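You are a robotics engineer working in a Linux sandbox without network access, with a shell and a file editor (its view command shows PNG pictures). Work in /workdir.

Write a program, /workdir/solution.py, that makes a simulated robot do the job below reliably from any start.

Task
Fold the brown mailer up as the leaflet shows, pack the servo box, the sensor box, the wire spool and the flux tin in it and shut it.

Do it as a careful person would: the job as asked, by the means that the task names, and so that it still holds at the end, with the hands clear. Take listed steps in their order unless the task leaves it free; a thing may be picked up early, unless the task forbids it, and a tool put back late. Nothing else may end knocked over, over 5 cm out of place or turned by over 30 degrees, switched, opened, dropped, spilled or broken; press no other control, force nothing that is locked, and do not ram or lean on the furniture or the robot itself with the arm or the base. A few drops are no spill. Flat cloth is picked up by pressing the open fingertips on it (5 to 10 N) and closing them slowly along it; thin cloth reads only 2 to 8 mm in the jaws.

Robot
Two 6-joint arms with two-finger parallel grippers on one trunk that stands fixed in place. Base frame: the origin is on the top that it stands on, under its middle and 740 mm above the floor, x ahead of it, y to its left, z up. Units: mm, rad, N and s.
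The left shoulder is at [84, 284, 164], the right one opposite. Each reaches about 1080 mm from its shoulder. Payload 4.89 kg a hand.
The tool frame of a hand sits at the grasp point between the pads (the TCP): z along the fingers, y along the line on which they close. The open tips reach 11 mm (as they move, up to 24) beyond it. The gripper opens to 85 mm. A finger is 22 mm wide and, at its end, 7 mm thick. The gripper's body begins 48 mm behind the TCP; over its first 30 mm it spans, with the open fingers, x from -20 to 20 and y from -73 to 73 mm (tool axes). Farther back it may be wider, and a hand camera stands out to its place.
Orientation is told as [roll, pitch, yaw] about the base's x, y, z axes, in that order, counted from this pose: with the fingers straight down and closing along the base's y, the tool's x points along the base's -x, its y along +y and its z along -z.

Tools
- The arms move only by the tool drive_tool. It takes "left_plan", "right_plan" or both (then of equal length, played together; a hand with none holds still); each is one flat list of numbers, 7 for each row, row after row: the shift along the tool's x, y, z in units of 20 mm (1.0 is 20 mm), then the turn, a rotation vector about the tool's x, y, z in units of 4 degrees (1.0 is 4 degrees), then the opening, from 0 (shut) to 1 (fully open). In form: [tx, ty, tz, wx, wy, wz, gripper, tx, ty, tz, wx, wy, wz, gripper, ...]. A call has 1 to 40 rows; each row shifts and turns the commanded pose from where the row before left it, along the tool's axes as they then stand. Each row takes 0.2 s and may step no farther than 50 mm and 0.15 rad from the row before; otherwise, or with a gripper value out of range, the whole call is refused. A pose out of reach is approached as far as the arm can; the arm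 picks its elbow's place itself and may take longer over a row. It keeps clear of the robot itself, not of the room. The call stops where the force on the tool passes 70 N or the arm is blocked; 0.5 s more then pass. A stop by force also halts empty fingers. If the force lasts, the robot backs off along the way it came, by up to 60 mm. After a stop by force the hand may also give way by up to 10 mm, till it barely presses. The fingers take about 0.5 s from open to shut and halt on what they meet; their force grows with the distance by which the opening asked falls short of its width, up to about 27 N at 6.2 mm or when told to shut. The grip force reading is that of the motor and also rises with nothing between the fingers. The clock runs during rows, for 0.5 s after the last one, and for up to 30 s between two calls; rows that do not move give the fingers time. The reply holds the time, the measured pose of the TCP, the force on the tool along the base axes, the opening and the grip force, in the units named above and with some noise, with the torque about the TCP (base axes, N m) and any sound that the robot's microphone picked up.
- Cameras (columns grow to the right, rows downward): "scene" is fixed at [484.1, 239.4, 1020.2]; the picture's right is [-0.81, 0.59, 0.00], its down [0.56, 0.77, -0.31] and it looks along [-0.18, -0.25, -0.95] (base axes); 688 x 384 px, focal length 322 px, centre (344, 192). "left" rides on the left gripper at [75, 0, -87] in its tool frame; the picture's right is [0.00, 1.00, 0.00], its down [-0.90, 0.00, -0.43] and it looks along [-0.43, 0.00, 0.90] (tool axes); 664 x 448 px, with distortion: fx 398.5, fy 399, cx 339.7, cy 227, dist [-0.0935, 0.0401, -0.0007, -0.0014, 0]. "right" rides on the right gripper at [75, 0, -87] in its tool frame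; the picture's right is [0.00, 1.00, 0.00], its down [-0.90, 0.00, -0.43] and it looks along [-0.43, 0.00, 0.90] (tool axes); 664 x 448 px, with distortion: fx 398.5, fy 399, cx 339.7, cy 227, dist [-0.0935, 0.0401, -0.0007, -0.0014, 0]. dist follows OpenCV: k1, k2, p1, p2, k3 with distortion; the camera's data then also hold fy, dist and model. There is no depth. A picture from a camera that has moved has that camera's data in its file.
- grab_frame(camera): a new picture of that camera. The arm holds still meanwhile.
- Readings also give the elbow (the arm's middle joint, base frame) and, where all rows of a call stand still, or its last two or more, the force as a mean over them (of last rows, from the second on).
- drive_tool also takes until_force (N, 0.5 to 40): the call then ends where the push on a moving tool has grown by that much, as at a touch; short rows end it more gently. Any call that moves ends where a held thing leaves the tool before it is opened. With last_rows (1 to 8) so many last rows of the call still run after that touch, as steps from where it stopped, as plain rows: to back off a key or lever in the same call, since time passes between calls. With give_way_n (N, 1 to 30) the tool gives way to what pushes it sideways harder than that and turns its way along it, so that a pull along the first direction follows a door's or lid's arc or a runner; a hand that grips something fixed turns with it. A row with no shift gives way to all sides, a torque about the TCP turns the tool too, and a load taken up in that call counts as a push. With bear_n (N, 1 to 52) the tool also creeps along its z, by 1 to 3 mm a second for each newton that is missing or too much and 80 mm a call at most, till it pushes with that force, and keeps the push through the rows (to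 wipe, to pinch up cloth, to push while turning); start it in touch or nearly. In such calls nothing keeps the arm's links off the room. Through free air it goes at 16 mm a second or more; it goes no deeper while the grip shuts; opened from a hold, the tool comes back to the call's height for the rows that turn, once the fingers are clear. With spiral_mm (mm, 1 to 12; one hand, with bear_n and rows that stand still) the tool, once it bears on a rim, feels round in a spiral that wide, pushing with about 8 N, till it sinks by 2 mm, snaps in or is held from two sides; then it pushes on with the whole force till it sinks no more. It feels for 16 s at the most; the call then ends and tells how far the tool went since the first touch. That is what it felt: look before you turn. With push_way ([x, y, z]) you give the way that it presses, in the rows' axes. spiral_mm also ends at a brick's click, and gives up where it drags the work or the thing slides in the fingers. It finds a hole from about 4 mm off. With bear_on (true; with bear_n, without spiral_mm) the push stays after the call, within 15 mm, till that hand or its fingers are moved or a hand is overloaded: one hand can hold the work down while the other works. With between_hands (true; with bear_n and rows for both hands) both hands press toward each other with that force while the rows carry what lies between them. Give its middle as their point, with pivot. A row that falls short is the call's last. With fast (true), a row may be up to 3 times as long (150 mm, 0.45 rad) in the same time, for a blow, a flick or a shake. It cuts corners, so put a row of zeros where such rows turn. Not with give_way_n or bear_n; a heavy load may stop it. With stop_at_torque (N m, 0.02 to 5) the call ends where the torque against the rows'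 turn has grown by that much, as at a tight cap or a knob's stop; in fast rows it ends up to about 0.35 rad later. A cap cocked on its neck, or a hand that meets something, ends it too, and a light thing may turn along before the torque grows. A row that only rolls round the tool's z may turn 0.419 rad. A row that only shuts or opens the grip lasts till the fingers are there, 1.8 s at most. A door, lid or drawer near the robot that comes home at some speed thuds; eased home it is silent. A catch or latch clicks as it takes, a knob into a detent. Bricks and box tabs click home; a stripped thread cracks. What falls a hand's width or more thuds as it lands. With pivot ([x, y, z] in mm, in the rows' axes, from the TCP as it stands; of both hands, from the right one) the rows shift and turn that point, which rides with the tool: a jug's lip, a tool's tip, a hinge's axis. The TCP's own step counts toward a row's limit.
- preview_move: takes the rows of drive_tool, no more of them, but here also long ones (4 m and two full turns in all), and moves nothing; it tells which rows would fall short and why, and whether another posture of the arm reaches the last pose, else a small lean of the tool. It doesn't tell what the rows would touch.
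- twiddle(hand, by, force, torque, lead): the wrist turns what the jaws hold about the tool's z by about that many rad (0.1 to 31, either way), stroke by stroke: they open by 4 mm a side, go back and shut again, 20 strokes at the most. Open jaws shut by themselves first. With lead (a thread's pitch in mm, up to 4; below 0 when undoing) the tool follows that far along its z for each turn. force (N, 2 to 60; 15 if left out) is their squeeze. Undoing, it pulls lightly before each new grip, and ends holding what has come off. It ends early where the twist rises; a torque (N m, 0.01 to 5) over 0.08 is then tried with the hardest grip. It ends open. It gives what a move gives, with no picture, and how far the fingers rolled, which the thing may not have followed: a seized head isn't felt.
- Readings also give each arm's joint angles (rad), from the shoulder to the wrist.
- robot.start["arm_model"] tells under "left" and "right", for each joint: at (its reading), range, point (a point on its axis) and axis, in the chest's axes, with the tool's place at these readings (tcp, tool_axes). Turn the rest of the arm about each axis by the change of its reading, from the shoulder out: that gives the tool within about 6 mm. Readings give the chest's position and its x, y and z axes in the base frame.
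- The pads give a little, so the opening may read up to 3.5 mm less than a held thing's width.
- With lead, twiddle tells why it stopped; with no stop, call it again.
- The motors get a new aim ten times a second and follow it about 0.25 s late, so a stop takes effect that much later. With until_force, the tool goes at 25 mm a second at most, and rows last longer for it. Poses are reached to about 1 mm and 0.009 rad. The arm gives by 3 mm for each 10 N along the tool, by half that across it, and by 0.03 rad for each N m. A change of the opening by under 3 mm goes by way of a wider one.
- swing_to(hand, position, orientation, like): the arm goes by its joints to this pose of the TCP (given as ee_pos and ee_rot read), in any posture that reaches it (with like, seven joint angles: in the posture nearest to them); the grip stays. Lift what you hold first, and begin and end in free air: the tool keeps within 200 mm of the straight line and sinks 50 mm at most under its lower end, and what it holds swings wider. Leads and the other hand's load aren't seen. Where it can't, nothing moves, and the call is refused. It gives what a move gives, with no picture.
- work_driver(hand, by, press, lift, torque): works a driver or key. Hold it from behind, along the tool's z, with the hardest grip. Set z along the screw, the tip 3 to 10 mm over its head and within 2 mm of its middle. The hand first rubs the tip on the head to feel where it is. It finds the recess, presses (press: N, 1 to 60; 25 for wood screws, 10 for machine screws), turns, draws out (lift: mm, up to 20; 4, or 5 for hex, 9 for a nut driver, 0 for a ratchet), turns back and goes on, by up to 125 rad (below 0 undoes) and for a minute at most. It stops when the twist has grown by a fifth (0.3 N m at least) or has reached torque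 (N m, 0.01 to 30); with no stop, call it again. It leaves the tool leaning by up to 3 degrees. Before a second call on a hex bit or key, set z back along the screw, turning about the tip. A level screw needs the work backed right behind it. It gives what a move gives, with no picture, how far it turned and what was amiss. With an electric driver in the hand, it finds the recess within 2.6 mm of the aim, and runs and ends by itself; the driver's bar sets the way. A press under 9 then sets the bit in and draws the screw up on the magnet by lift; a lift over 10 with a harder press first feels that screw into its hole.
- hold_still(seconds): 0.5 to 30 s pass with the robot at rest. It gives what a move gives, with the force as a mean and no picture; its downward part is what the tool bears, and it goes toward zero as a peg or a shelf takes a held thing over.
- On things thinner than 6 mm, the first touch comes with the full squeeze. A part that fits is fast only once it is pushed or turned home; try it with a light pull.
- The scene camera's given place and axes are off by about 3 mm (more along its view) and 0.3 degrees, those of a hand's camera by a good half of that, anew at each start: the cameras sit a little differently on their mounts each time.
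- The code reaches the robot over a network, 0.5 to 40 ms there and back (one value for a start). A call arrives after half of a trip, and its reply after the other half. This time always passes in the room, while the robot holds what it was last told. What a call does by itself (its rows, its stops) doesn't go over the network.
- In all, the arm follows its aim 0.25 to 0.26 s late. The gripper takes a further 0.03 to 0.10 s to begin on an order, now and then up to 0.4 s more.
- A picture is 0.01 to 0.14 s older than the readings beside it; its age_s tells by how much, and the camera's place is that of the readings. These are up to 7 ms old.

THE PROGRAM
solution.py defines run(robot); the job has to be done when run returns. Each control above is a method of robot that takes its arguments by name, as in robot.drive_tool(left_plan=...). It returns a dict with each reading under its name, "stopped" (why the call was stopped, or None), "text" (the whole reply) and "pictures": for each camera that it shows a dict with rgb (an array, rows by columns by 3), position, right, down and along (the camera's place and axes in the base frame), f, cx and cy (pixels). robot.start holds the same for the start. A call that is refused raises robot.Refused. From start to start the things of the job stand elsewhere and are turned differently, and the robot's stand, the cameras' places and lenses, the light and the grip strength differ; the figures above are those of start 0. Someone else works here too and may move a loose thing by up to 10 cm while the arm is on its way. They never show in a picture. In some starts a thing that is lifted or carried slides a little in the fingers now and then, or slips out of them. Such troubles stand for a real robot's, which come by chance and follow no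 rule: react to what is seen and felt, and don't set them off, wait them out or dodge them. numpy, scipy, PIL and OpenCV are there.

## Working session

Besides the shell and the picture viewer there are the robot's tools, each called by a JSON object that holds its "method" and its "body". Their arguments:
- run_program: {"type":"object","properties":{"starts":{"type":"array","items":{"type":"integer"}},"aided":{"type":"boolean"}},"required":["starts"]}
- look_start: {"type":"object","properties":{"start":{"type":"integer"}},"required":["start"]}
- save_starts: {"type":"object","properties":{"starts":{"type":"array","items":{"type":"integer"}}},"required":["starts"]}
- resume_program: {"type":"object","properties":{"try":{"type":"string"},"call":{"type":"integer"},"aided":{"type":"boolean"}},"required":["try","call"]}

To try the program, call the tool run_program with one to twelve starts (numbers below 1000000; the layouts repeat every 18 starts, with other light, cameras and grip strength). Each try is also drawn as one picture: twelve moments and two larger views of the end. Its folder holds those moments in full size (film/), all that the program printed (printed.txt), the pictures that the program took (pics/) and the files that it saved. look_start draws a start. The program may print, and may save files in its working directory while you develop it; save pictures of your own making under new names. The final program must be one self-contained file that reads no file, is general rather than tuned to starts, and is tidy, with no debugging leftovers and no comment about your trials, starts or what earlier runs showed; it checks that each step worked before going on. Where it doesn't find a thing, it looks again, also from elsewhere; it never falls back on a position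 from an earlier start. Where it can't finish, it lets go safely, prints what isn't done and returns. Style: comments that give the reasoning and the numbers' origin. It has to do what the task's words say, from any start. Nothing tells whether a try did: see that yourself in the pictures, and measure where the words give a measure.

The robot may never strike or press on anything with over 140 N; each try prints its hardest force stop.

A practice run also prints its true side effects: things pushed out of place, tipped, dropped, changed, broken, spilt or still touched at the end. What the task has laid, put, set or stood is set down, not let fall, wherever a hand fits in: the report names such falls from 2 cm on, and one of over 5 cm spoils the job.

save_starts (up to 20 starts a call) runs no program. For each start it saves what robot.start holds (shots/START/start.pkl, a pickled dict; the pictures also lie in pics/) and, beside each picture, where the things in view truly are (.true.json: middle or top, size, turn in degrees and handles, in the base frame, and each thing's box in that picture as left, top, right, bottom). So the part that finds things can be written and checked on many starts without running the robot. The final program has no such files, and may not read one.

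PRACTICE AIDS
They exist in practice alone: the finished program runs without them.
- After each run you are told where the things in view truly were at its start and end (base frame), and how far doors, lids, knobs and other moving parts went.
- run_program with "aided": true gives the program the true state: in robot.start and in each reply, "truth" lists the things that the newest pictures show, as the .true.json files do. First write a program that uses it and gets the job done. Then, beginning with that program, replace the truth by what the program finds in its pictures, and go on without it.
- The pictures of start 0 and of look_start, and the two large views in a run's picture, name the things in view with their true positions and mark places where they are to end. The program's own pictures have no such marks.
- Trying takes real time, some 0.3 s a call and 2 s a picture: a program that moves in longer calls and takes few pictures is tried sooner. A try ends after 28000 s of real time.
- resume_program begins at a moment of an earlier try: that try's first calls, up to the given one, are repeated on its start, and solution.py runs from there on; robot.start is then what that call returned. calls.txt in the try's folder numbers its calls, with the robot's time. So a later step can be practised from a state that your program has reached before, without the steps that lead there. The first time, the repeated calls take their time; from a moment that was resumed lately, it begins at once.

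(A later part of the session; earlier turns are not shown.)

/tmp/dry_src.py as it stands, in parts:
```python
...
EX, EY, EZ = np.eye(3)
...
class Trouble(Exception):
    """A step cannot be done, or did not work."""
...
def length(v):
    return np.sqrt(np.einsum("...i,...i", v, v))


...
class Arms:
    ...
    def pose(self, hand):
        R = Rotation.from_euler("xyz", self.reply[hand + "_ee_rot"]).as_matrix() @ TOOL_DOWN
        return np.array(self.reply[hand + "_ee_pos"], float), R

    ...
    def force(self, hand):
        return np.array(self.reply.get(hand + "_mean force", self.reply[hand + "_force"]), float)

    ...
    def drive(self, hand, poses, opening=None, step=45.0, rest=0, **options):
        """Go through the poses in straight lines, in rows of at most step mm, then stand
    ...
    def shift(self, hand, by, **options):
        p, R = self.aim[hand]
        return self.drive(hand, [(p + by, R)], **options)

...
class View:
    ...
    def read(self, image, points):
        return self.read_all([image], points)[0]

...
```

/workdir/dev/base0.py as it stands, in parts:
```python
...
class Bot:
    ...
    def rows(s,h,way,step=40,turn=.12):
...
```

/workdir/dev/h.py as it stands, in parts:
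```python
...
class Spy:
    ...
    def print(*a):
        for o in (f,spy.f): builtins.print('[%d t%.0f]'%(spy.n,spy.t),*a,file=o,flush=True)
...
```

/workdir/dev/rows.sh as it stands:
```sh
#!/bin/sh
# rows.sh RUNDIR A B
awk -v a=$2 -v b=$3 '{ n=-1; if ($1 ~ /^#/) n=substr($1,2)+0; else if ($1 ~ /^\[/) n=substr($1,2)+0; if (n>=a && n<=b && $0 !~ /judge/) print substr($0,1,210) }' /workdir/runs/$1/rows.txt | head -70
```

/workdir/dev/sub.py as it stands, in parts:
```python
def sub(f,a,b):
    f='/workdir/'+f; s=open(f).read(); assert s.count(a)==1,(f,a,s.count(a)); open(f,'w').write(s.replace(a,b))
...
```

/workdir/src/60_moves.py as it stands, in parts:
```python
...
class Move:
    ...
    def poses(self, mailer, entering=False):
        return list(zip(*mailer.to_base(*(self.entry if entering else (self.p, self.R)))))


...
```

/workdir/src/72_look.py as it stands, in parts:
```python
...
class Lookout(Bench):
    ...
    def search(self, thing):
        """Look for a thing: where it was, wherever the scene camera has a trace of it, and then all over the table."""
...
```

```bash
cd /workdir && cat src/74_work.py
```

```text
# ---------------------------------------------------------------------------- working
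HOLD_FORCE, DRAG_FORCE = 37.0, 7.0
ENTRY_FORCE, JAM_FORCE = 8, 32  # a hand that comes in should meet nothing, and no crease takes more than 20 N
DRAG_SHARE, DRAG_STROKE = 0.75, 100.0  # the card follows the fingertips by only this share of their way
DRAG_GRIPS = [hold for hold in ON_FLOOR + ON_LID if hold.cost < 1.5 and abs(hold.p[3, 0] + 18 * hold.R[3, 0, 2]) < 5]
LEANS = (0, 15, -15, 30, -30, 45, -45)
Grasp = collections.namedtuple("Grasp", "merit hand grip opening")


class Worker(Lookout):
    """Carries moves out."""

    def __init__(self, robot):
        super().__init__(robot)
        self.grasp = None  # the last one with which a thing was taken
        self.barred = []  # places to which the mailer could not be slid from the present one

    def press(self, hand, way, newtons, farthest):
        """Go on that way, by so many mm at most, till the hand presses with this force."""
        arms = self.arms
        z = arms.aim[hand][1][:, 2]
        give = 0.15 * (way + z * (z @ way))  # the arm gives 0.3 mm per N along the tool, half that across
        gone = 0.0
        while gone < farthest:
            missing = newtons + arms.force(hand) @ way
            if missing < 0.15 * newtons:
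                return
            step = give * missing if missing < newtons - 3 else way * min(2.5, newtons * give @ way)
            arms.shift(hand, step, step=2, rest=2)
            gone += length(step)
        raise Trouble(f"the {hand} hand met nothing to press on")

    def take_hold(self, hand, hold, *keep_off, newtons=HOLD_FORCE):
        """The other arm first gets clear of the hold and of some more sets of balls."""
        if self.holding == (hand, hold):
            try:
                return self.park(OTHER[hand], *keep_off) if keep_off else None
            except Trouble:
                pass
        self.let_go()
        arms = self.arms
        self.clear_away(OTHER[hand], self.swept(hand, hold), *keep_off)
        self.travel(hand, *hold.poses(self.mailer, entering=True)[0], hold.opening)
        self.glance(hand)
        poses, (p, R) = hold.poses(self.mailer, entering=True), hold.poses(self.mailer)[3]
        arms.vet(hand, poses[1:] + [(p - (0 if hold.clamps else 0.3 * newtons) * EZ, R)])
        arms.drive(hand, poses[1:3], step=25, rest=1)
        arms.drive(hand, poses[3:], step=5, rest=2)
        self.holding = hand, hold
        if not hold.clamps:
            return self.press(hand, -EZ, newtons, 22)
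        arms.drive(hand, [], 0, rest=4)
        if not 1.0 < arms.width(hand) < 14:
            raise Trouble("the fingers missed the card")
        if hold.entry[0] is not hold.p:
            arms.drive(hand, hold.poses(self.mailer)[3:], step=2)
            self.press(hand, -EZ, 7, 6)
            self.set_back_wall(hand)

    def set_back_wall(self, hand):
        """The hand that has a back ear in its jaws turns the wall till the pictures show it at BACK_HELD."""
        for _ in range(3):
            self.mailer = self.mailer.folded({"back": BACK_HELD})
            lid = self.mailer.folds["lid"]
            self.look(limits={"back": (78, 97), "lid": (lid - 8, lid + 8)}, keenness=0.6)
            lack = BACK_HELD - self.mailer.folds["back"]
            if abs(lack) < 1.7:
                return
            self.arms.drive(hand, [self.mailer.to_base(*with_back_wall(*self.in_mailer(hand), lack))], step=2, rest=2)
        self.mailer = self.mailer.folded({"back": BACK_HELD})

    def let_go(self):
        if self.holding:
            hand, hold = self.holding
            way_out = self.swept(hand, hold)
            if ball_gap(*way_out, *self.arms.balls(OTHER[hand])).min() < HANDS_GAP + 6:
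                with contextlib.suppress(Trouble):
                    self.park(OTHER[hand], way_out)
            poses, self.holding = hold.poses(self.mailer), None
            poses = [(p + (self.arms.aim[hand][0] - poses[3][0]) * [1, 1, 0], R) for p, R in poses]
            if hold.clamps:
                self.arms.drive(hand, [], hold.opening, rest=3)
            self.arms.drive(hand, poses[2:3], step=4)
            self.arms.drive(hand, poses[1::-1], step=30)

    def retreat(self):
        """After a step that went wrong, each hand leaves the card along its fingers, the holding one last."""
        arms, card = self.arms, list(self.mailer.slabs().values())
        for hand in HANDS:
            p, R = arms.aim[hand]
            if not (self.holding and self.holding[0] == hand) and min(slab_gap(card, *arms.balls(hand)), p[2] - 50) < 20:
                with contextlib.suppress(Trouble):
                    if not arms.opening[hand] and arms.width(hand) > 1 and arms.carrying != hand:
                        arms.drive(hand, [], arms.width(hand) + 14, rest=3)
                    arms.drive(hand, [(p + 3 * EZ - 15 * R[:, 2], R)], step=4)
                    arms.drive(hand, [(p + 10 * EZ - 80 * R[:, 2], R)], step=15)
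        with contextlib.suppress(Trouble):
            self.let_go()

    def in_mailer(self, hand):
        """A hand's aim in the mailer's frame."""
        p, R = self.arms.aim[hand]
        return self.mailer.from_base(p), self.mailer.axes.T @ R

    def slide(self, hand, grip, chain):
        """Slide the mailer over the table through a chain of places, or drag it a stroke along that."""
        if not grip.clamps:
            self.let_go()  # fingers that press as hard as a hold does would jam on the table
            chain = chain[np.r_[0, np.cumsum(length(np.diff(chain[:, :2], axis=0)))] < DRAG_STROKE]
            chain = chain[0] + (chain - chain[0]) / DRAG_SHARE
            p, axes = placed(chain, grip.p[[1, 3]])
            chain = chain[:max(np.cumprod(self.room.pose_slack(hand, p, axes[:, None] @ grip.R[[1, 3]], grip.opening)[0].min(1) > -4).sum(), 2)]
        p, axes = placed(chain, grip.p)
        R, rims = axes @ grip.R[3], placed(chain, rim_points(self.mailer.folds))[0]
        passed = self.room.pose_slack(hand, np.vstack([p[:, 3], p[-1]]), np.vstack([R, R[[-1] * 4]]), grip.opening)[2:]
        self.take_hold(hand, grip, passed, (rims, np.full(rims.shape[1], 10.0)), newtons=DRAG_FORCE)
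        start, (held, held_axes) = self.mailer.place, self.in_mailer(hand)
        p, R = placed(chain, held[None])[0][:, 0], axes @ held_axes
        try:
            if grip.clamps:
                self.arms.drive(hand, zip(p + EZ, R), step=18)
                self.arms.drive(hand, [(p[-1], R[-1])], rest=1)
            else:
                self.arms.drive(hand, zip(p, R), step=2.5, rest=2)
        finally:  # the mailer has come along as far as the hand got
            p, R = self.arms.aim[hand]
            yaw = np.degrees(np.arctan2(*(R @ held_axes.T)[1::-1, 0]))
            place = np.r_[(p - turn(EZ, yaw) @ held)[:2], yaw]
            self.mailer = self.mailer.moved(*place if grip.clamps else start + DRAG_SHARE * (place - start) * [1, 1, 0])
        if not grip.clamps:
            self.let_go()
            self.look(place=12.0)

    def grips_to_slide(self):
        """The holds by which the mailer can be slid: first the plainest ones, then all."""
        folds = self.mailer.folds
        if folds["front"] > 70:
            grips = ON_FRONT + [hold for s in SIDES if latched(folds, s) for hold in ON_DOUBLE_WALL[s]]
        else:
            grips = [grip for grip in DRAG_GRIPS if grip.p[3, 1] < LID_Y or folds["back"] < 5]
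        grips = list(itertools.compress(grips, passable(usable(grips, [folds]))))
        plain = [grip for grip in grips if self.holding and grip is self.holding[1]
                 or grip.cost < 0.7 and (abs(grip.p[3, 0]) < 40 or abs(grip.p[3, 1]) < 10)]
        return [some for some in (plain, grips) if some]

    def make_room(self, task, hands=HANDS, elsewhere=False):
        """Slide the mailer to where the hands are less cramped at a task, and from where they can get it
        away again. Returns whether there was such a place."""
        def merit_at(place):
            if any(length((place - other) * SWEEP) < 80 for other in self.barred + [self.mailer.place] * elsewhere):
                return -np.inf
            return (task.staff(self.room, self.mailer.moved(*place), None, hands) or [-np.inf])[0] + roominess(self.room, place)

        def merit_with_exit(place):
            merit = merit_at(place)
            if np.isfinite(merit) and grips[0].clamps:
                p, R = self.mailer.moved(*place).to_base(np.array([g.p for g in grips]), np.array([g.R for g in grips]))
                merit += comfort(max(self.room.pose_slack(hand, p, R, 36.0, True)[0].min(1).max() for hand in HANDS) - 8)
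            return merit

        for grips in self.grips_to_slide():
            found = Places(self.room, self.mailer, grips, self.holding).best(merit_with_exit, task.ideal - 3)
            if found and found[0] > merit_at(self.mailer.place) + 1:
                self.barred.append(found[3][-1])
                self.slide(*found[1:])
                self.barred.clear()
                return True
        return False

    def prepare(self, task):
        """Bring the hands into place for a task. Returns the working hand and its move."""
        staffing = task.staff(self.room, self.mailer, self.holding)
        if staffing is None:
            raise NoWay("the hands cannot get at the mailer")
        _, hand, move, hold = staffing
        if hold:
            self.take_hold(OTHER[hand], hold)
        else:
            self.let_go()
            self.clear_away(OTHER[hand], self.swept(hand, move))
        self.travel(hand, *move.poses(self.mailer)[0], move.openings[0])
        self.glance(hand)
        self.arms.vet(hand, move.poses(self.mailer)[1:])
        return hand, move

    def pick(self, hand, move):
        """Start a flat flap by the friction of the fingertips on its rim."""
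        arms, mailer = self.arms, self.mailer
        poses = move.poses(mailer)
        (above, R), out = poses[1], mailer.axes @ move.out
        for newtons in move.newtons + np.array([0, 1, 2]):
            arms.drive(hand, poses[1:2], step=25, rest=2)
            # The tips have to bear lightly on the table to meet a rim that is only 3 mm high.
            arms.shift(hand, -EZ * (7.0 + arms.pose(hand)[0][2] - above[2]), step=3, rest=2)
            arms.shift(hand, 0.3 * max(arms.force(hand)[2] - 1.5, 0) * EZ - 6 * out, step=3, rest=2)
            self.press(hand, -out, newtons, 16)
            start = arms.aim[hand][0] * [1, 1, 0] + EZ * (above[2] - 6)
            start, radius = start - out, move.radius - 0.3 * newtons
            angles = np.radians(np.r_[0:6:1.5, 6:move.angle:3, move.angle])
            arms.drive(hand, [(start + radius * ((np.cos(a) - 1) * out + np.sin(a) * EZ), R) for a in angles], rest=15)
            lifted = length(arms.force(hand)) > 1.8
            arms.drive(hand, poses[3:], step=12)
            if lifted:
                return
        raise Trouble("the flap keeps slipping off the fingertips")

    def push(self, hand, move, dwell=0.0, tilt=0):
        """Push a flap over, hold it there while the crease takes its set, and ease it back. A side flap
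        that lies flat is first laid on the fingertips by tilting the mailer."""
        poses = move.poses(self.mailer)
        self.arms.guarded(hand, poses[1:2], ENTRY_FORCE, step=25)
        if tilt:
            holder = self.holding[0]
            level = self.arms.aim[holder]
            self.arms.drive(holder, [self.mailer.to_base(*tilted(*self.in_mailer(holder), tilt))], step=3)
            self.arms.drive(hand, poses[2:3], step=8)
            self.arms.drive(holder, [level], step=3)
        self.arms.guarded(hand, poses[2:move.peak + 1], JAM_FORCE, step=8, rest=1)
        self.arms.wait(dwell)
        self.arms.drive(hand, poses[move.peak + 1:-1], step=12)
        self.arms.drive(hand, poses[-1:], step=30)

    def roll(self, hand, move):
        """Roll a side flap in, squeeze it against the outer wall till its tabs drop into their slots, and press it home.
        Returns whether they were heard to click."""
        arms, poses = self.arms, move.poses(self.mailer)
        clicks = arms.clicks
        arms.guarded(hand, poses[1:2], ENTRY_FORCE, step=25)
        for opening, keys in itertools.groupby(range(2, move.peak + 1), lambda k: move.openings[k]):
            arms.drive(hand, [poses[k] for k in keys], opening, step=7, rest=1)
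        arms.wait(3)
        (first, R), (last, _), rubbed, above, top, away = poses[-6:]
        astride = move.openings[-6]
        arms.drive(hand, [(first, R)], astride, step=5, rest=2)
        # The hand follows the closing fingers, so that the outer one stays on its wall.
        for asked in [*np.arange(astride - 7, 0, -7), 0, 0]:
            width = max(asked, arms.width(hand) - 7, 10)
            arms.drive(hand, [(last + (first - last) * (width - 11) / (astride - 11), R)], asked, rest=2)
        arms.drive(hand, [rubbed], step=2, rest=2)
        if arms.clicks == clicks:
            arms.shift(hand, -4 * EZ, step=2, rest=2)
        # Easing off slowly gives the tabs time to drop.
        for asked in (7, 10.2, ASTRIDE):
            arms.drive(hand, [], asked, rest=3)
        arms.drive(hand, [above], step=20)
        arms.drive(hand, [top], 0, step=4, rest=2)
        arms.shift(hand, -14 * EZ, step=2, rest=2, until_force=25)
        arms.wait(2)
        arms.drive(hand, [above], step=5)
        arms.drive(hand, [away], step=25)
        return arms.clicks > clicks

    def bend(self, hand, move, dwell):
        """Grip a flap, turn it, and let it go where it comes to rest."""
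        arms, poses = self.arms, move.poses(self.mailer)
        arms.drive(hand, poses[1:3], step=20, rest=1)
        arms.drive(hand, [], 0, rest=4)
        arms.drive(hand, poses[3:move.peak + 1], step=6)
        arms.wait(dwell)
        arms.drive(hand, poses[move.peak + 1:-2], step=6)
        arms.drive(hand, [], move.openings[-1], rest=3)
        arms.drive(hand, poses[-2:], step=20)

    def tuck_in(self, hand, move):
        """Swing the lid over, feel the tuck flap in behind the front wall, and press the lid down."""
        arms, poses = self.arms, move.poses(self.mailer)
        arms.guarded(hand, poses[1:2], ENTRY_FORCE, step=25)
        arms.drive(hand, poses[2:-6], step=6, rest=1)
        for deeper in (0, 3, 6):
            entry = [(p + deeper * self.mailer.axes @ [0, 0.85, -0.5], R) for p, R in poses[-7:-4]]
            arms.drive(hand, entry[:1], step=3, rest=1)
            if not arms.drive(hand, entry[1:], step=3, rest=1, until_force=10):
                break
        arms.drive(hand, poses[-4:-3], step=4, rest=1)
        self._press_lid(hand, poses[-3:-1], poses[-1])

    def try_lid(self, hand, move):
        """Feel whether the lid is right down, which the pictures show poorly. One that is not is pressed."""
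        above, near, probe, home = move.poses(self.mailer)
        self.arms.drive(hand, [near], step=20, rest=1)
        proud = self.arms.drive(hand, [probe], step=2, rest=2, until_force=2.5)
        if proud:
            self._press_lid(hand, [home], above)
        else:
            self.arms.drive(hand, [above], step=25)
        return not proud

    def _press_lid(self, hand, poses, away):
        arms = self.arms
        arms.drive(hand, poses + [(poses[-1][0] - 8 * EZ, poses[-1][1])], step=3, rest=2, until_force=18)
        self.press(hand, -EZ, 12, 12)
        arms.wait(12)
        arms.shift(hand, 8 * EZ, step=1.5)
        arms.drive(hand, [away], step=20)

    def best_grasp(self, thing, grips, hands=HANDS):
        """The best Grasp among some grips, or None."""
        near = [other.slab() for other in self.things if other.name != thing.name and other.place is not None]
        near += standing(self.mailer.slabs()).values()
        room, options = copy.copy(self.room), []
        room.things = [self.leaflet]
        for hand, width, spare in itertools.product(hands, {grip[2] for grip in grips}, (20, 9)):
            some = [grip for grip in grips if grip[2] == width]
            p, R = (np.array(part)[:, None] for part in zip(*[thing.gripped(*grip) for grip in some]))
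            slack, q, balls, radii = room.pose_slack(hand, p - np.array([0, 30, 65, 100])[:, None] * R[..., 2], R.repeat(4, 1), width + spare)
            merits = (comfort(slack.min(1) + 2) + comfort(3 * (slab_gap(near, balls, radii).min(1) + 3)) + spare / 10
                      - length((q[:, -1] - self.arms.joints(hand)) * JOINT_SWEEP) / 600)
            options += [Grasp(merit - abs(grip[1]) / 15, hand, grip, width + spare) for merit, grip in zip(merits, some) if np.isfinite(merit)]
        return max(options, default=None)

    def pick_up(self, thing, grips, hand):
        """The thing is sought once more from just above it."""
        arms = self.arms
        for _ in range(3):
            grasp, was = self.best_grasp(thing, grips, [hand]), thing.place
            if grasp is None:
                raise Surprise(f"the {thing.name} is out of this hand's reach")
            p, R = thing.gripped(*grasp.grip)
            self.clear_away(OTHER[hand], self.room.pose_slack(hand, p - np.outer([0, 100], R[:, 2]), np.array([R, R]), grasp.opening)[2:])
            self.travel(hand, p - 100 * R[:, 2], R, grasp.opening)
            # A thing that was missed at a place and then found there after all is only washed out by glare.
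            if not self.note_things(self.view(hand), [thing]) and length(thing.missed_at - was[:2]) > 6:
                thing.missed_at = was[:2]
                raise Surprise(f"the {thing.name} does not show where it was")
            if length((thing.place - was)[:2]) < 8 and abs(thing.place[2] - was[2]) < 10:
                break
        p, R = thing.gripped(*grasp.grip)
        arms.drive(hand, [(p - 35 * R[:, 2], R)], step=25)
        if arms.drive(hand, [(p, R)], step=5, rest=1, until_force=8):
            raise Surprise(f"a finger came down on the {thing.name}")
        arms.drive(hand, [], 0, rest=4)
        self.grasp, arms.carrying = grasp, hand
        self.check_load(thing)
        arms.drive(hand, [(p + 10 * EZ, R)], step=5)
        arms.drive(hand, [(p + 10 * EZ - 60 * R[:, 2], R)], step=20)

    def set_down(self, thing):
        """Set the thing that a hand carries down at its place on the board or the table."""
        arms, (_, hand, grip, opening) = self.arms, self.grasp
        p, R = thing.gripped(*grip)
        self.travel(hand, p + 10 * EZ - 75 * R[:, 2], R, 0)
        self.check_load(thing)
        arms.drive(hand, [(p + 28 * EZ, R)], step=15)
        arms.drive(hand, [(p - 8 * EZ, R)], step=3, until_force=3)
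        if arms.pose(hand)[0][2] > p[2] + 12:
            arms.shift(hand, 60 * EZ, step=15)
            raise Surprise(f"something is in the way of the {thing.name}")
        arms.carrying = None
        arms.drive(hand, [], opening, rest=3)
        arms.drive(hand, [(p - 100 * R[:, 2], R)], step=15, rest=2)

    def unload(self):
        """Set a carried thing down on whatever lies under it."""
        arms, hand = self.arms, self.arms.carrying
        if hand:
            arms.shift(hand, -EZ * (arms.aim[hand][0][2] - 15), step=5, until_force=3)
            arms.carrying = None
            arms.drive(hand, [], self.grasp.opening, rest=3)
            arms.shift(hand, 80 * EZ, step=15)

    def bring_out(self, thing, again):
        """A thing close to an arm's foot or to a wall can only be taken by a leaning hand. It is
        moved to a free spot nearby, from which it can be taken upright."""
        self.note_things(self.view_points(thing.slab().origin + ring(120, 0, 8), (380, 460)), [other for other in self.things if not other.packed])
        for other in self.things:
            if other.place is None:
                self.search(other)
        some = [grip for grip in thing.grips(LEANS) if not again or self.rng.random() < 0.5]  # a new try is to differ
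        grasp, best = self.best_grasp(thing, some) or self.best_grasp(thing, thing.grips(LEANS)), (-np.inf, None)
        if grasp is None:
            raise NoWay(f"no hand gets at the {thing.name}")
        about = [other.slab() for other in self.things if other is not thing and other.place is not None]
        about += list(self.mailer.slabs().values())
        for shift in self.rng.normal(size=(400, 3)) * [1, 1, 0.6] * np.linspace(60, 220, 400)[:, None]:
            moved = copy.copy(thing)
            moved.place = thing.place + shift
            middle = moved.place * [1, 1, 0]
            around = middle + ring(LOAD_RADIUS[0], 0, 8)
            feet = {self.support(point) for point in around}
            if feet in ({0.0}, {BOARD_TOP}) and slab_gap(about, middle[None] + 10 * EZ, LOAD_RADIUS) > 8 and self.room.on_table(around).min() > 20:
                moved.foot = feet.pop()
                grasps = self.best_grasp(moved, [grasp.grip], [grasp.hand]), self.best_grasp(moved, thing.grips())
                if all(grasps):
                    best = max(best, (sum(g.merit for g in grasps) - length(shift) / 100, moved), key=lambda spot: spot[0])
            if best[0] > -1:
                break
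        if best[1] is None:
            raise Trouble(f"there is no free spot for the {thing.name}")
        self.pick_up(thing, [grasp.grip], grasp.hand)
        self.set_down(best[1])
        thing.place, thing.foot = best[1].place, best[1].foot
        self.note_things(self.view(grasp.hand), [thing])

    def check_load(self, thing):
        if abs(self.arms.width(self.grasp.hand) - self.grasp.grip[2]) > 4:
            self.arms.carrying = None
            raise Surprise(f"the {thing.name} is not in the fingers")

    def stow(self, hand, move, thing):
        """Lower a thing till it stands on the floor, and let go of it."""
        arms = self.arms
        while True:
            self.travel(hand, *move.poses(self.mailer)[0], 0)
            self.check_load(thing)
            try:
                view = self.glance(hand)
                break
            except Surprise:
                self.look(place=8.0)
        slid = thing.slide_in(view, *arms.pose(hand))
        poses = [(p - slid * R[:, 0], R) for p, R in move.poses(self.mailer)]
        arms.drive(hand, poses[1:2], step=20)
        if not arms.drive(hand, poses[2:3], step=5, until_force=4):
            arms.shift(hand, -12 * EZ, step=2, until_force=3)
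        if arms.pose(hand)[0][2] > poses[3][0][2] + 12:
            raise Surprise(f"something is in the way of the {thing.name}")
        arms.carrying = None
        arms.drive(hand, [], move.opening, rest=3)
        thing.place, thing.foot = self.spot_for(thing), CARD
        arms.shift(hand, 10 * EZ, step=5)
        arms.drive(hand, poses[:1], step=20, rest=2)
        if not self.note_things(self.view(hand), [thing]):
            with contextlib.suppress(Trouble):  # it was felt to stand on the floor, so it is there unless it shows elsewhere
                self.search(thing)
```

```bash
cd /workdir && cat src/50_robot.py src/80_job.py
```

```text
# ---------------------------------------------------------------------------- driving
class Arms:
    """The robot's controls in terms of poses in the base frame.

    drive_tool's rows step on from the pose last commanded, not from the measured one, so
    that pose is kept here; its distance from the measured one is what loads a contact."""

    def __init__(self, robot):
        self.robot, self.reply, self.clicks = robot, robot.start, 0
        self.carrying = None  # the hand that has one of the things to pack
        self.trail = {hand: collections.deque(maxlen=30) for hand in HANDS}  # the postures passed in travel
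        self.aim = {hand: self.pose(hand) for hand in HANDS}
        self.opening = {hand: min(self.width(hand), FULL_OPENING) for hand in HANDS}

    def pose(self, hand):
        R = Rotation.from_euler("xyz", self.reply[hand + "_ee_rot"]).as_matrix() @ TOOL_DOWN
        return np.array(self.reply[hand + "_ee_pos"], float), R

    def joints(self, hand):
        return np.delete(self.reply[hand + "_joint angles"], 2)  # the third of the seven is a dummy

    def width(self, hand):
        return self.reply[hand + "_gripper_width"]

    def force(self, hand):
        return np.array(self.reply.get(hand + "_mean force", self.reply[hand + "_force"]), float)

    def balls(self, hand):
        p, R, links = forward_kinematics(hand, self.joints(hand))
        grip, radii = place_gripper(p, R, min(self.width(hand), FULL_OPENING))
        return np.vstack([grip, links]), np.r_[radii, LINK_RADII]

    def drive(self, hand, poses, opening=None, step=45.0, rest=0, **options):
        """Go through the poses in straight lines, in rows of at most step mm, then stand
        for so many rows. Returns whether a touch that was asked for ended the move."""
        if opening is not None:
            self.opening[hand] = float(np.clip(opening, 0, FULL_OPENING))
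        aims = self._row_aims(self.aim[hand], poses, step)
        aims += [aims[-1] if aims else self.aim[hand]] * rest
        while aims:
            batch = aims[:40]
            self.reply = self.robot.drive_tool(**self._plan(hand, batch), **options)
            self.aim[hand], stopped = batch[-1], self.reply["stopped"]
            self.clicks += self.reply["text"].count("click")
            # A leaning tool gives by up to 0.5 mm for each newton.
            if not stopped and length(self.pose(hand)[0] - self.aim[hand][0]) < 15 + 0.5 * length(self.force(hand)):
                aims = aims[40:]
                continue
            other, other_aim = OTHER[hand], self.aim[OTHER[hand]]
            self.aim.update({h: self.pose(h) for h in (HANDS if stopped else [hand])})
            touched = stopped and "as much as was asked" in stopped
            harmless = stopped and "left the tool" in stopped and not self.carrying
            # A stop makes both arms settle where they are, which takes the push off a holding hand.
            if (touched or harmless) and length(other_aim[0] - self.aim[other][0]) > 2:
                self.drive(other, [other_aim], step=3)
            if touched:
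                return True
            if not harmless:
                raise Trouble(f"the {hand} arm was stopped: {stopped}") if stopped else Cramped(f"the {hand} arm fell short")
            # Card that springs off the fingers is taken for a dropped thing: go on from there.
            row = re.search(r"row (\d+)", stopped)
            aims = self._row_aims(self.aim[hand], aims[(int(row[1]) if row else len(batch)) - 1:], max(step, 8))
        return False

    def _plan(self, hand, aims):
        rows, grip = [], self.opening[hand] / FULL_OPENING
        for (p, R), (q, Q) in zip([self.aim[hand]] + aims, aims):
            rows += [*(R.T @ (q - p) / 20), *(Rotation.from_matrix(R.T @ Q).as_rotvec(degrees=True) / 4), grip]
        return {hand + "_plan": [float(x) for x in rows]}

    def vet(self, hand, poses):
        """Ask the robot beforehand, so that no move is broken off halfway."""
        if "fall short" in self.robot.preview_move(**self._plan(hand, poses))["text"]:
            raise Cramped(f"the {hand} arm would fall short")

    @staticmethod
    def _row_aims(start, poses, step):
        aims = [start]
        for q, Q in poses:
            p, R = aims[-1]
            twist = Rotation.from_matrix(R.T @ Q).as_rotvec()
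            # Rows may be 50 mm and 0.15 rad long; slow rows also turn slowly.
            count = int(np.ceil(max(length(q - p) / step, length(twist) / min(0.14, 0.03 + step / 100), 1e-6)))
            aims += [(p + t * (q - p), R @ Rotation.from_rotvec(t * twist).as_matrix()) for t in np.arange(1, count + 1) / count]
        return aims[1:]

    def guarded(self, hand, poses, newtons, **options):
        """Drive, but never push harder than this."""
        if self.drive(hand, poses, until_force=newtons, **options):
            raise Trouble(f"the {hand} hand met more than {newtons} N")

    def shift(self, hand, by, **options):
        p, R = self.aim[hand]
        return self.drive(hand, [(p + by, R)], **options)

    def follow(self, hand, path, opening=None, step=45.0, rest=0):
        """Drive along a path of postures."""
        poses = []
        self.trail[hand].extend(path)
        for a, b in zip(path, path[1:]):
            p, R, _ = forward_kinematics(hand, joint_line(a, b, 5))
            turned = Rotation.from_matrix(np.swapaxes(R[:-1], 1, 2) @ R[1:]).magnitude()
            rows = np.r_[0, np.cumsum(np.maximum(length(np.diff(p, axis=0)) / (0.88 * step), turned / 0.12))]
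            marks = np.searchsorted(rows, np.linspace(0, rows[-1], int(rows[-1]) + 2)[1:] - 1e-9)
            poses += [(p[i], R[i]) for i in marks]
        self.drive(hand, poses, opening, step, rest)

    def wait(self, seconds):
        while seconds >= 0.5:
            self.reply = self.robot.hold_still(seconds=min(seconds, 30.0))
            self.clicks += self.reply["text"].count("click")
            seconds -= 30.0

    def picture(self, camera):
        return self.robot.grab_frame(camera=camera)["pictures"][camera]


# ---------------------------------------------------------------------------- the job
MOST_TRIES, MOST_MISHAPS = 6, 10
SPRUNG_LIDS = [{"lid": lid, "tuck": 70.0} for lid in (42.0, 53.0, 62.0)]  # about SET_SHARE of a right angle


class Step:
    """A piece of folding: its task, the Worker's method that carries it out, and what Lookout.look is to expect after it."""

    def __init__(self, name, make_task, action, outcomes, limits):
        self.name, self.make_task, self.action, self.outcomes, self.limits = name, make_task, action, outcomes, limits

    def task(self):
        return self.make_task()


def side_name(s):
    return "right" if s > 0 else "left"


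class Job(Worker):
    """Each stage of the leaflet lists the steps that the pictures show to be still open; they are done till none is left."""

    def __init__(self, robot):
        super().__init__(robot)
        self.tries, self.last_step = collections.Counter(), None
        self.owed = None  # the arguments of a look that has to be taken before anything else is done
        self.clicked, self.lid_down = {s: False for s in SIDES}, False

    def short(self, name, angle, good, enough):
        """Whether a step is due. After two tries, less will do."""
        return angle < (good if self.tries[name] < 2 else enough)

    def pushes(self, dwell, tilt=0):
        return functools.partial(self.push, dwell=dwell, tilt=tilt)

    def wall_steps(self, F):
        """Flat card cannot be gripped, so each wall is first started by its outermost rim."""
        def ears(wall, value):
            return {(wall + " ear", s): value for s in SIDES}

        def start_front():
            """Once started, the wall no longer passes under the mast, and a blank that is still long may be wedged for good."""
            sequel = Task(front_pushes({**F, "front": 22}), ON_FLOOR) if F["back"] < 28 else None
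            return Task(picks(F, ["front"], [(x, -WALL_Y - WALL_HEIGHT) for x in (-55, -32, 32, 55)], 50, 15), ON_FLOOR, sequel=sequel)

        if F["front"] < STARTED:
            yield Step("start the front wall", start_front, self.pick, [{"front": 22}], {"front": (0, 60)})
        elif self.short("fold the front wall", F["front"], 83, 76):
            yield Step("fold the front wall", lambda: Task(front_pushes(F), ON_FLOOR), self.pushes(10),
                       [{"front": 87, **ears("front", -10)}, {}], {"front": (0, 105), **ears("front", (-35, 10))})
        if F["back"] < 28 and F["back"] + F["lid"] + F["tuck"] < STARTED:
            yield Step("start the tuck flap", lambda: Task(picks(F, ["tuck"], [(x, TUCK_END) for x in (-30, 0, 30)], 55, 15), ON_LID),
                       self.pick, [{"tuck": 23}], {"tuck": (0, 60)})
        elif F["back"] < 28:
            yield Step("raise the back wall", lambda: Task(back_raises(F), ON_FLOOR + ON_SIDE_FLAPS), self.pushes(2),
                       [{"back": 44}, {}], {"back": (0, 75), "tuck": (0, 50)})
        elif self.short("fold the back wall", F["back"], 70, 62):
            yield Step("fold the back wall", lambda: Task(back_overbends(F), lid_stops(F), ("lid", "tuck")), self.pushes(10),
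                       [{"back": 80, "lid": -29, **ears("back", -7)}, {}],
                       {"back": (30, 100), "lid": (-50, 20), "tuck": (0, 50), **ears("back", (-35, 10))})

    def ear_steps(self, F):
        for s, wall in itertools.product(SIDES, ("back", "front")):
            ear, name = (wall + " ear", s), f"fold the {side_name(s)} {wall} ear"
            if self.short(name, F[ear], 79, 70):
                yield Step(name, lambda ear=ear: Task(ear_pushes(F, ear), ON_FRONT), self.pushes(10), [{ear: 87}, {}],
                           {ear: (-25, 115), wall: (F[wall] - 14, F[wall] + 6)})

    def side_steps(self, F):
        """One side is finished before the other is begun, for its double wall is what keeps the box square."""
        for s in sorted(SIDES, key=lambda s: -F["outer", s]):
            outer, top, inner = double_wall(s)[:3]
            name, caught = f"roll the {side_name(s)} side in", latched(F, -s)
            if latched(F, s) and (self.clicked[s] or self.tries[name] >= 3):
                continue
            if F[outer] < 25 and F[top] < 25:
                yield Step(f"raise the {side_name(s)} side", lambda s=s: Task(side_raises(F, s), ON_DOUBLE_WALL[-s] if caught else ON_FRONT, tilt=s),
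                           self.pushes(3, s), [{outer: 47}, {}], {outer: (0, 90)})
            else:
                moves = (side_rolls if F[top] + F[inner] < 50 else side_rerolls)({**F, "back": 90}, s)
                holds = (ON_DOUBLE_WALL[-s],) if caught else (ear_clamps(F, -s), [("back ear", -s)])
                yield Step(name, lambda moves=moves, holds=holds: Task(moves, *holds), functools.partial(self.latch, s=s),
                           [{**{panel: 90 for panel in double_wall(s)}, "back": 89}, {outer: 50, top: 42, inner: 67}, {}],
                           {outer: (20, 62), top: (32, 70), inner: (46, 90), "back": (65, 95)})
            if F[outer] > 25:
                return

    def latch(self, hand, move, s):
        self.clicked[s] = self.roll(hand, move)
        self.let_go()

    def wing_steps(self, F):
        for s in SIDES:
            wing, name = ("wing", s), f"fold the {side_name(s)} wing"
            if F["lid"] < 30 and self.short(name, F[wing], 87, 82):
                yield Step(name, lambda s=s: Task(wing_pushes(F, s), tuck_clamps(F), ["tuck"]), self.pushes(10),
                           [{wing: 93}, {}], {wing: (-10, 130)})

    def lid_steps(self, F):
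        holds = wall_top_holds(1) + wall_top_holds(-1), double_wall(1) + double_wall(-1)
        sights = [{}], {"lid": (-40, 70), "tuck": (20, 130)}
        if F["lid"] < 30 and self.short("bend the tuck flap", F["tuck"], 45, 35):
            yield Step("bend the tuck flap", lambda: Task(tuck_bends(F), *holds), functools.partial(self.bend, dwell=8),
                       [{"tuck": 58}, {}], {"tuck": (10, 110), "lid": (F["lid"] - 14, F["lid"] + 25)})
        elif not shut(F):
            yield Step("tuck the lid in", lambda: Task(lid_sweeps(F), *holds), self.shut_lid, *sights)
        elif not self.lid_down:
            yield Step("see that the lid stays down", lambda: Task(lid_presses(F)), self.check_lid, *sights)

    def shut_lid(self, hand, move):
        self.lid_down = False
        self.tuck_in(hand, move)
        self.see_lid()

    def check_lid(self, hand, move):
        self.lid_down = self.try_lid(hand, move)
        self.see_lid()

    def see_lid(self):
        """The hands keep clear of a lid that has sprung up till they have seen that it has not."""
        self.mailer = self.mailer.folded(SPRUNG_LIDS[1])
        self.let_go()
        if not self.might_be(SPRUNG_LIDS).any():
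            self.mailer = self.mailer.folded({"lid": 90.0, "tuck": 90.0})

    def next_step(self, steps, slides, mishaps):
        """The first step that the hands can do in comfort; failing that, the mailer is slid, and None is returned.
        The more often that was done already, the less comfort is asked for."""
        merits = []
        if mishaps in (3, 6, 8) and not slides and self.make_room(steps[0].task, elsewhere=True):
            return None
        for step in steps:
            step.task.shake(self.rng, 2 * max(mishaps, self.tries[step.name] - 1))
            merits.append((step.task.staff(self.room, self.mailer, self.holding) or [-np.inf])[0] - step.task.ideal)
            if merits[-1] > -(7 if self.mailer.folds["front"] > 70 else 12) - 4 * slides - mishaps:
                return step
        if slides < 8 and any(self.make_room(step.task) for step in steps):
            return None
        if not np.nanmax(merits + [-np.inf]) > -np.inf:
            raise NoWay(f"the hands find no way to {steps[0].name}")
        return steps[np.nanargmax(merits)]

    def recover(self, trouble, mishaps):
        """Get the hands off the mailer. If that has not helped before, the arms start afresh from plain postures."""
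        print(f"({trouble})")
        self.room.caution = np.clip(self.room.caution + trouble.caution, -8, 15)
        # Trouble that comes again may be due to a wrong reading of what the last step did.
        again = dict(outcomes=[{}] + self.last_step.outcomes[:1], limits=self.last_step.limits) if self.last_step and mishaps > 1 else {}
        self.owed = self.owed or dict(place=8.0, **again)
        self.retreat()
        lost = isinstance(trouble, Lost)
        if mishaps % 2 == 0:
            for hand in HANDS + HANDS[:1]:
                with contextlib.suppress(Trouble):
                    self.go_home(hand)
        if lost and mishaps > 1:
            self.seek_mailer()

    def catch_up(self):
        if self.owed:
            self.look(**self.owed)
            self.owed = None

    def carry_out(self, step):
        if self.tries[step.name]:  # the card may have slid in the holding fingers
            self.let_go()
        hand, move = self.prepare(step.task)
        print(step.name)
        self.tries[step.name] += 1
        self.last_step = step
        # If the step is broken off, it is likeliest that nothing has changed.
        self.doubted, self.owed = False, dict(outcomes=step.outcomes[::-1], limits=step.limits, place=8.0)
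        step.action(hand, move)
        self.owed = dict(outcomes=step.outcomes, limits=step.limits)
        self.catch_up()

    def fold(self, stage):
        slides = mishaps = 0
        while True:
            try:
                self.catch_up()
                steps = list(stage(self.mailer.folds))
                if not steps or self.tries[steps[0].name] >= MOST_TRIES:
                    break
                step = self.next_step([step for step in steps if self.tries[step.name] < MOST_TRIES], slides, mishaps)
                slides = 0 if step else slides + 1
                if step:
                    self.carry_out(step)
                    mishaps = self.room.caution = 0
            except Trouble as trouble:
                slides, mishaps = 0, mishaps + 1
                if mishaps > MOST_MISHAPS:
                    raise
                self.recover(trouble, mishaps)
        if steps:
            raise Trouble(f"{MOST_TRIES} tries to {steps[0].name} failed")

    def in_place(self, thing, tolerance):
        if thing.place is None:
            return False
        off = self.mailer.from_base(np.r_[thing.place[:2], 0])[:2] - thing.spot
        askew = 0 if thing.round else wrap(thing.place[2] - self.mailer.yaw, 180)
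        return length(off) + abs(askew) / 3 < tolerance

    def fetch(self, thing, mishaps):
        """Bring one thing into the box, or to its spot if it is in there already."""
        task = Task(stowings(self.mailer.folds, thing), fetch_from=thing.slab().origin)

        def ways():
            """(merit, hand, move) for each hand that can both take the thing and stow it."""
            pairs = [(task.staff(self.room, self.mailer, None, [hand]), self.best_grasp(thing, thing.grips(), [hand])) for hand in HANDS]
            return [(staffing[0] + grasp.merit, *staffing[1:3]) for staffing, grasp in pairs if staffing and grasp]

        def draw_near(elsewhere):
            hands = [hand for hand in HANDS if self.best_grasp(thing, thing.grips(), [hand])] or HANDS
            if elsewhere or (task.staff(self.room, self.mailer, None, hands) or [-np.inf])[0] < task.ideal - 7:
                self.make_room(task, hands, elsewhere)
            self.let_go()

        self.let_go()
        if thing.foot != CARD:
            draw_near(mishaps % 3 == 2)
            if (self.best_grasp(thing, thing.grips()) or [-np.inf])[0] < -4:
                self.bring_out(thing, mishaps > 1)
                draw_near(False)
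        if not ways():
            raise NoWay(f"no hand can take the {thing.name} into the box")
        _, hand, move = max(ways(), key=lambda way: way[0] + self.rng.uniform(0, 5 * mishaps))
        self.clear_away(OTHER[hand], self.swept(hand, move))
        self.pick_up(thing, thing.grips(), hand)
        self.stow(hand, move, thing)
        self.doubted = False

    def put_back(self, thing):
        """A thing that is still in a hand goes back to where it was taken from."""
        with contextlib.suppress(Surprise):
            if self.arms.carrying:
                self.check_load(thing)
                self.set_down(thing)

    def pack(self, thing):
        print(f"pack the {thing.name}")
        for attempt in range(MOST_MISHAPS + 2):
            try:
                self.put_back(thing)
                if self.owed or thing.place is None:
                    self.catch_up()
                    self.search(thing)
                if not self.in_place(thing, 7 + 2 * attempt):
                    self.fetch(thing, attempt)
                thing.packed = self.in_place(thing, 7 + 2 * attempt)
            except Trouble as trouble:
                self.recover(trouble, attempt + 1)
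            if thing.packed:
                self.room.caution = 0.0
                return
        raise Trouble(f"the {thing.name} does not get to its place")

    def stand_clear(self):
        self.let_go()
        for hand in HANDS:
            with contextlib.suppress(Trouble):
                self.park(hand, (self.mailer.origin[None] + BOX_HEIGHT / 2 * EZ, np.array([110.0])))

    def work(self):
        self.survey()
        for stage in (self.wall_steps, self.ear_steps, self.side_steps):
            self.fold(stage)
        for thing in self.things:
            self.pack(thing)
        self.fold(self.wing_steps)
        self.fold(self.lid_steps)
        if self.might_be([{("wing", s): 5.0} for s in SIDES]).any():
            raise Trouble("a wing of the lid may be sticking out")
        self.stand_clear()


def run(robot):
    job = Job(robot)
    try:
        job.work()
        print("The mailer is folded, packed and shut.")
    except (Trouble, robot.Refused) as trouble:
        print(f"Not finished: {trouble}.")
        print("Not packed:", ", ".join(thing.name for thing in job.things if not thing.packed) or "nothing")
        print("The mailer is not known to be shut.")
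        with contextlib.suppress(Trouble, robot.Refused):
            if job.mailer:
                job.unload()
                job.retreat()
```

```bash
cd /workdir && dev/rows.sh 056_start106 108 130; cat dev/rep.sh dev/drymany.sh dev/drysum.sh dev/dry.sh
```

```text
 #108 r t223 [-30.6   5.   24.9] F [ 2.  -0.5  5.2] w54.6  H [ 0.1 -0.4 -0.1] [-0.7 -0. ] 0   
 #109 r t224 [-30.9   4.6  24.2] F [ 2.3 -1.5 26.5] w55.9  H [-0.1 -0.1 -0.1] [-0.7 -0. ] 0   
 #110 r t226 [-31.2   4.4  23.9] F [ 4.3 -2.5 33.3] w56.5  H [ 0.5 -0.3  0. ] [-0.7 -0. ] 0   
 #111 l t232 [ -56.2 -130.6   90.2] F [-0.  -0.  -0.4] w0.0  H [ 3.8 -2.5 33.5] [-0.7 -0. ] 0   
[112 t232]     glance m1.00 s0.02 moved [ 0.4  0.3 -0.2] err [ 0.3  0.4 -0.7] lid=5(-5) 
[113 t232]   prepared left [ -55.  -105.9   68.8] [   0.    0. -100.] hold (array([-29.6,   4.5,  25.2]), array([ 12.9, -22.4, -96.6])) cpu 9 real 156 mem 246
[113 t232] start the front wall
 #114 l t234 [ -57.3 -130.9   29.1] F [ 0.2 -0.3 -0.1] w0.0  H [ 2.7 -2.9 33.2] [-0.3 -0.4] 1   
 #115 l t235 [ -54.3 -131.6   24. ] F [-0.5 -0.4  2.2] w0.0  H [ 3.9 -2.2 32.2] [-0.3 -0.4] 1   
 #116 l t237 [ -53.7 -126.4   24. ] F [-0.3 -1.   3.9] w0.0  H [ 3.6 -2.4 33.4] [-0.3 -0.4] 1   
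 #117 l t238 [ -54.3 -125.3   24. ] F [ 3.4 -6.6  1.6] w0.0  H [ 2.3 -2.1 33.1] [-0.3 -0.4] 1   
 #118 l t239 [ -54.7 -124.3   24. ] F [  1.9 -12.    2.5] w0.0  H [ 1.3  1.2 31.9] [-0.5  0.6] -0   
 #119 l t240 [ -54.7 -124.2   24. ] F [  0.4 -13.7   6.2] w0.0  H [ 1.4  0.7 31.6] [-0.5  0.6] -0   
 #120 l t248 [ -55.  -102.    64.5] F [-0.1  0.   0.1] w0.0 front=7 o+=0 H [-0.2  4.7 31. ] [-0.7  1.6] -0   
 #121 l t250 [ -55.6 -134.3  110.5] F [-0.5 -0.1  0. ] w0.0  H [ 0.3  3.5 31.2] [-0.7  1.6] -0   
 #122 l t251 [ -56.  -131.4   31.3] F [ 0.2  0.  -0.5] w0.0  H [ 0.3  3.1 31.2] [-0.7  1.6] -0   
 #123 l t253 [ -54.6 -131.2   24.1] F [-3.9 -3.4 16.9] w0.0  H [-0.9  1.5  4.9] [-0.7  1.6] -0  stopped in row 5 (left hand): the force on the tool passed its limit at 70 N (the readings are from after the  
[123 t253] (the left arm was stopped: stopped in row 5 (left hand): the force on the tool passed its limit at 70 N (the readings are from after the stop); the commanded pose is now the measured one)
 #124 l t254 [ -54.9 -131.1   42.5] F [-0.2  0.5  0.7] w0.0  H [-0.8  1.7  5.2] [-0.7  1.6] -0   
 #125 l t256 [ -55.2 -131.5  114.7] F [-0.4  0.  -0.5] w0.0  H [-0.2  1.2  5.6] [-0.7  1.6] -0   
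 #126 r t257 [-31.3   5.4  32.5] F [-0.3 -0.3  0.5] w53.7  H [-0.5  0.  -0.3] [-0.7  1.6] -0   
 #127 r t258 [-41.6  25.1 121.8] F [-0.6 -0.4  0.2] w53.7  H [1.2 0.  0.5] [-0.7  1.6] -0   
 #128 r t261 [-18.5 123.3 288.6] F [0.2 0.1 0.4] w53.7  H [0.8 0.1 0.1] [-0.7  1.6] -0   
[129 t261]     look err [ 0.4  0.3 -0.1] front=8(-0) lid=5(-5) tuck=30(+5) 
[129 t261]   slide left drag [ 156.2   40.6 -101.1] [ 268.2  250.6 -101.1] 22
 #130 r t264 [-11.7 299.7 413. ] F [ 0.5 -0.2 -1.3] w53.7  H [ 0.2 -0.2  0.1] [-0.4 -0.3] 0   
#!/bin/sh
cd /workdir; date; for d in runs/$1_*; do echo == $d; grep "\] (\|FAILED\|CRASH\|END\|Not \|FINAL\|might_be.*True\|PREVIEW\|is folded" $d/log.txt | cut -c1-250; echo BAD $(grep -c BAD $d/log.txt) $(grep -m1 BAD $d/log.txt | cut -c1-150); grep "^\[[0-9]* t[0-9]*\] [a-z]" $d/log.txt | cut -d' ' -f3- | sort | uniq -c | grep -v "^ *1 "; python3 dev/moved.py $d; done
#!/bin/bash
# usage: drymany.sh SEED... ; snapshot of src is used
cd /workdir; rm -rf /tmp/snap; mkdir -p /tmp/snap; cp src/*.py /tmp/snap; cat src/*.py > /tmp/dry_src.py; sed 's#/workdir/src#/tmp/snap#g' dev/dry2.py > /tmp/dry2_snap.py
for s in "$@"; do for k in 0 1 2 3 5 6 7 8 9 10 11 12 31 14 15 16 17; do echo $k.$s; done; done | xargs -P2 -I{} sh -c 'OMP_NUM_THREADS=1 OPENBLAS_NUM_THREADS=1 nice timeout 900 python3 /tmp/dry2_snap.py {} > /tmp/dry_{}.txt 2>&1'
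#!/bin/bash
for s in "$@"; do echo seed $s done $(grep -l "is folded" /tmp/dry_*.$s.txt | wc -l); for f in /tmp/dry_*.$s.txt; do n=$(grep -c '^(\|) (\|t (' $f); if [ $n -gt 0 ] || ! grep -q "is folded" $f; then echo "${f:9}: $(grep -o '(th[^)]*)\|(no[^)]*)' $f | sort | uniq -c | tr -s ' ' | tr '\n' ';') $(grep -h 'Not fin\|Error' $f) $(tail -1 $f | cut -c1-40)"; fi; done; done
#!/bin/sh
cd /workdir; cat src/*.py > /tmp/dry_src.py
for k in "$@"; do echo $k; done | xargs -P2 -I{} sh -c 'OMP_NUM_THREADS=1 OPENBLAS_NUM_THREADS=1 timeout 500 python3 dev/dry2.py {} > /tmp/dry_{}.txt 2>&1'
for k in "$@"; do echo "== $k: slides $(grep -c slide /tmp/dry_$k.txt) troubles $(grep -c '^(' /tmp/dry_$k.txt) trees $(grep -c trees /tmp/dry_$k.txt) $(grep -h 'Not fin\|Error' /tmp/dry_$k.txt) $(tail -1 /tmp/dry_$k.txt)"; done
```

```bash
cd /workdir && cat > /tmp/e.py <<'EOF'
from dev.sub import *
f='src/74_work.py'
sub(f,'''        while gone < farthest:
            missing = newtons + arms.force(hand) @ way
            if missing < 0.15 * newtons:
                return
            step = give * missing if missing < newtons - 3 else way * min(2.5, newtons * give @ way)
            arms.shift(hand, step, step=2, rest=2)
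            gone += length(step)
        raise Trouble(f"the {hand} hand met nothing to press on")
''','''        while (missing := newtons + arms.force(hand) @ way) > 0.15 * newtons:
            if gone > farthest + (5 if missing < newtons / 2 else 0):
                raise Trouble(f"the {hand} hand met nothing to press on")
            step = give * missing if missing < newtons - 3 else way * min(2.5, newtons * give @ way)
            arms.shift(hand, step, step=2, rest=2)
            gone += length(step)
''')
sub(f,'''            arms.drive(hand, poses[1:2], step=25, rest=2)
            # The tips have''','''            arms.drive(hand, poses[1:2], step=25, rest=3)
            # The tips have''')
sub(f,"arms.shift(hand, -EZ * (7.0 + arms.pose(hand)[0][2] - above[2]), step=3, rest=2)","arms.shift(hand, -EZ * (7.0 + min(arms.pose(hand)[0][2] - above[2], 1.5)), step=2, rest=2)")
EOF
cat dev/sub.py; python3 - <<'EOF'
import glob,re
# stats on pick descents
for d in sorted(glob.glob('/workdir/runs/05[3-6]_*')):
    L=open(d+'/rows.txt').read().split('\n') if glob.glob(d+'/rows.txt') else []
    L=open(d+'/log.txt').read().split('\n')
    for i,l in enumerate(L):
        if re.search(r'\] start the',l):
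            print(d[-12:],l[:40],end=' | ')
    print()
EOF
cat dev/rows.sh
```

```text
def sub(f,a,b):
    f='/workdir/'+f; s=open(f).read(); assert s.count(a)==1,(f,a,s.count(a)); open(f,'w').write(s.replace(a,b))
def between(f,a,b,new):
    f='/workdir/'+f; s=open(f).read(); assert s.count(a)==1,(f,a,s.count(a)); i=s.index(a); j=s.index(b,i+1) if b else len(s); open(f,'w').write(s[:i]+new+s[j:])
/053_start54 [38 t76] start the front wall | /053_start54 [104 t202] start the tuck flap | 
/053_start74 [32 t61] start the front wall | /053_start74 [82 t144] start the tuck flap | 
/053_start78 [34 t82] start the front wall | /053_start78 [86 t182] start the tuck flap | 
/053_start88 [49 t93] start the tuck flap | /053_start88 [189 t399] start the front wall | 
/054_start57 [32 t62] start the front wall | /054_start57 [85 t157] start the tuck flap | 
/054_start61 [33 t70] start the front wall | /054_start61 [83 t164] start the tuck flap | 
/054_start63 [33 t73] start the front wall | /054_start63 [94 t187] start the tuck flap | 
/054_start66 [33 t66] start the front wall | /054_start66 [113 t216] start the tuck flap | 

/055_start63 [33 t74] start the front wall | /055_start63 [94 t189] start the tuck flap | 
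/055_start71 [32 t70] start the front wall | /055_start71 [97 t190] start the tuck flap | 
/055_start80 [73 t151] start the tuck flap | /055_start80 [121 t258] start the front wall | 
/055_start82 [42 t92] start the front wall | /055_start82 [98 t201] start the tuck flap | 
/055_start86 [68 t149] start the front wall | /055_start86 [118 t240] start the tuck flap | /055_start86 [186 t374] start the front wall | 
/055_start87 [90 t189] start the front wall | /055_start87 [154 t311] start the tuck flap | 
056_start101 [44 t87] start the tuck flap | 056_start101 [164 t377] start the front wall | 
056_start106 [49 t104] start the tuck flap | 056_start106 [113 t232] start the front wall | 056_start106 [155 t309] start the front wall | 
/056_start72 [34 t69] start the front wall | /056_start72 [85 t171] start the tuck flap | 
/056_start75 [33 t64] start the front wall | /056_start75 [87 t168] start the tuck flap | 
/056_start77 [34 t76] start the front wall | 
/056_start79 [33 t76] start the front wall | /056_start79 [95 t186] start the tuck flap | 
/056_start91 [56 t126] start the front wall | /056_start91 [113 t227] start the tuck flap | 
#!/bin/sh
# rows.sh RUNDIR A B
awk -v a=$2 -v b=$3 '{ n=-1; if ($1 ~ /^#/) n=substr($1,2)+0; else if ($1 ~ /^\[/) n=substr($1,2)+0; if (n>=a && n<=b && $0 !~ /judge/) print substr($0,1,210) }' /workdir/runs/$1/rows.txt | head -70
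```

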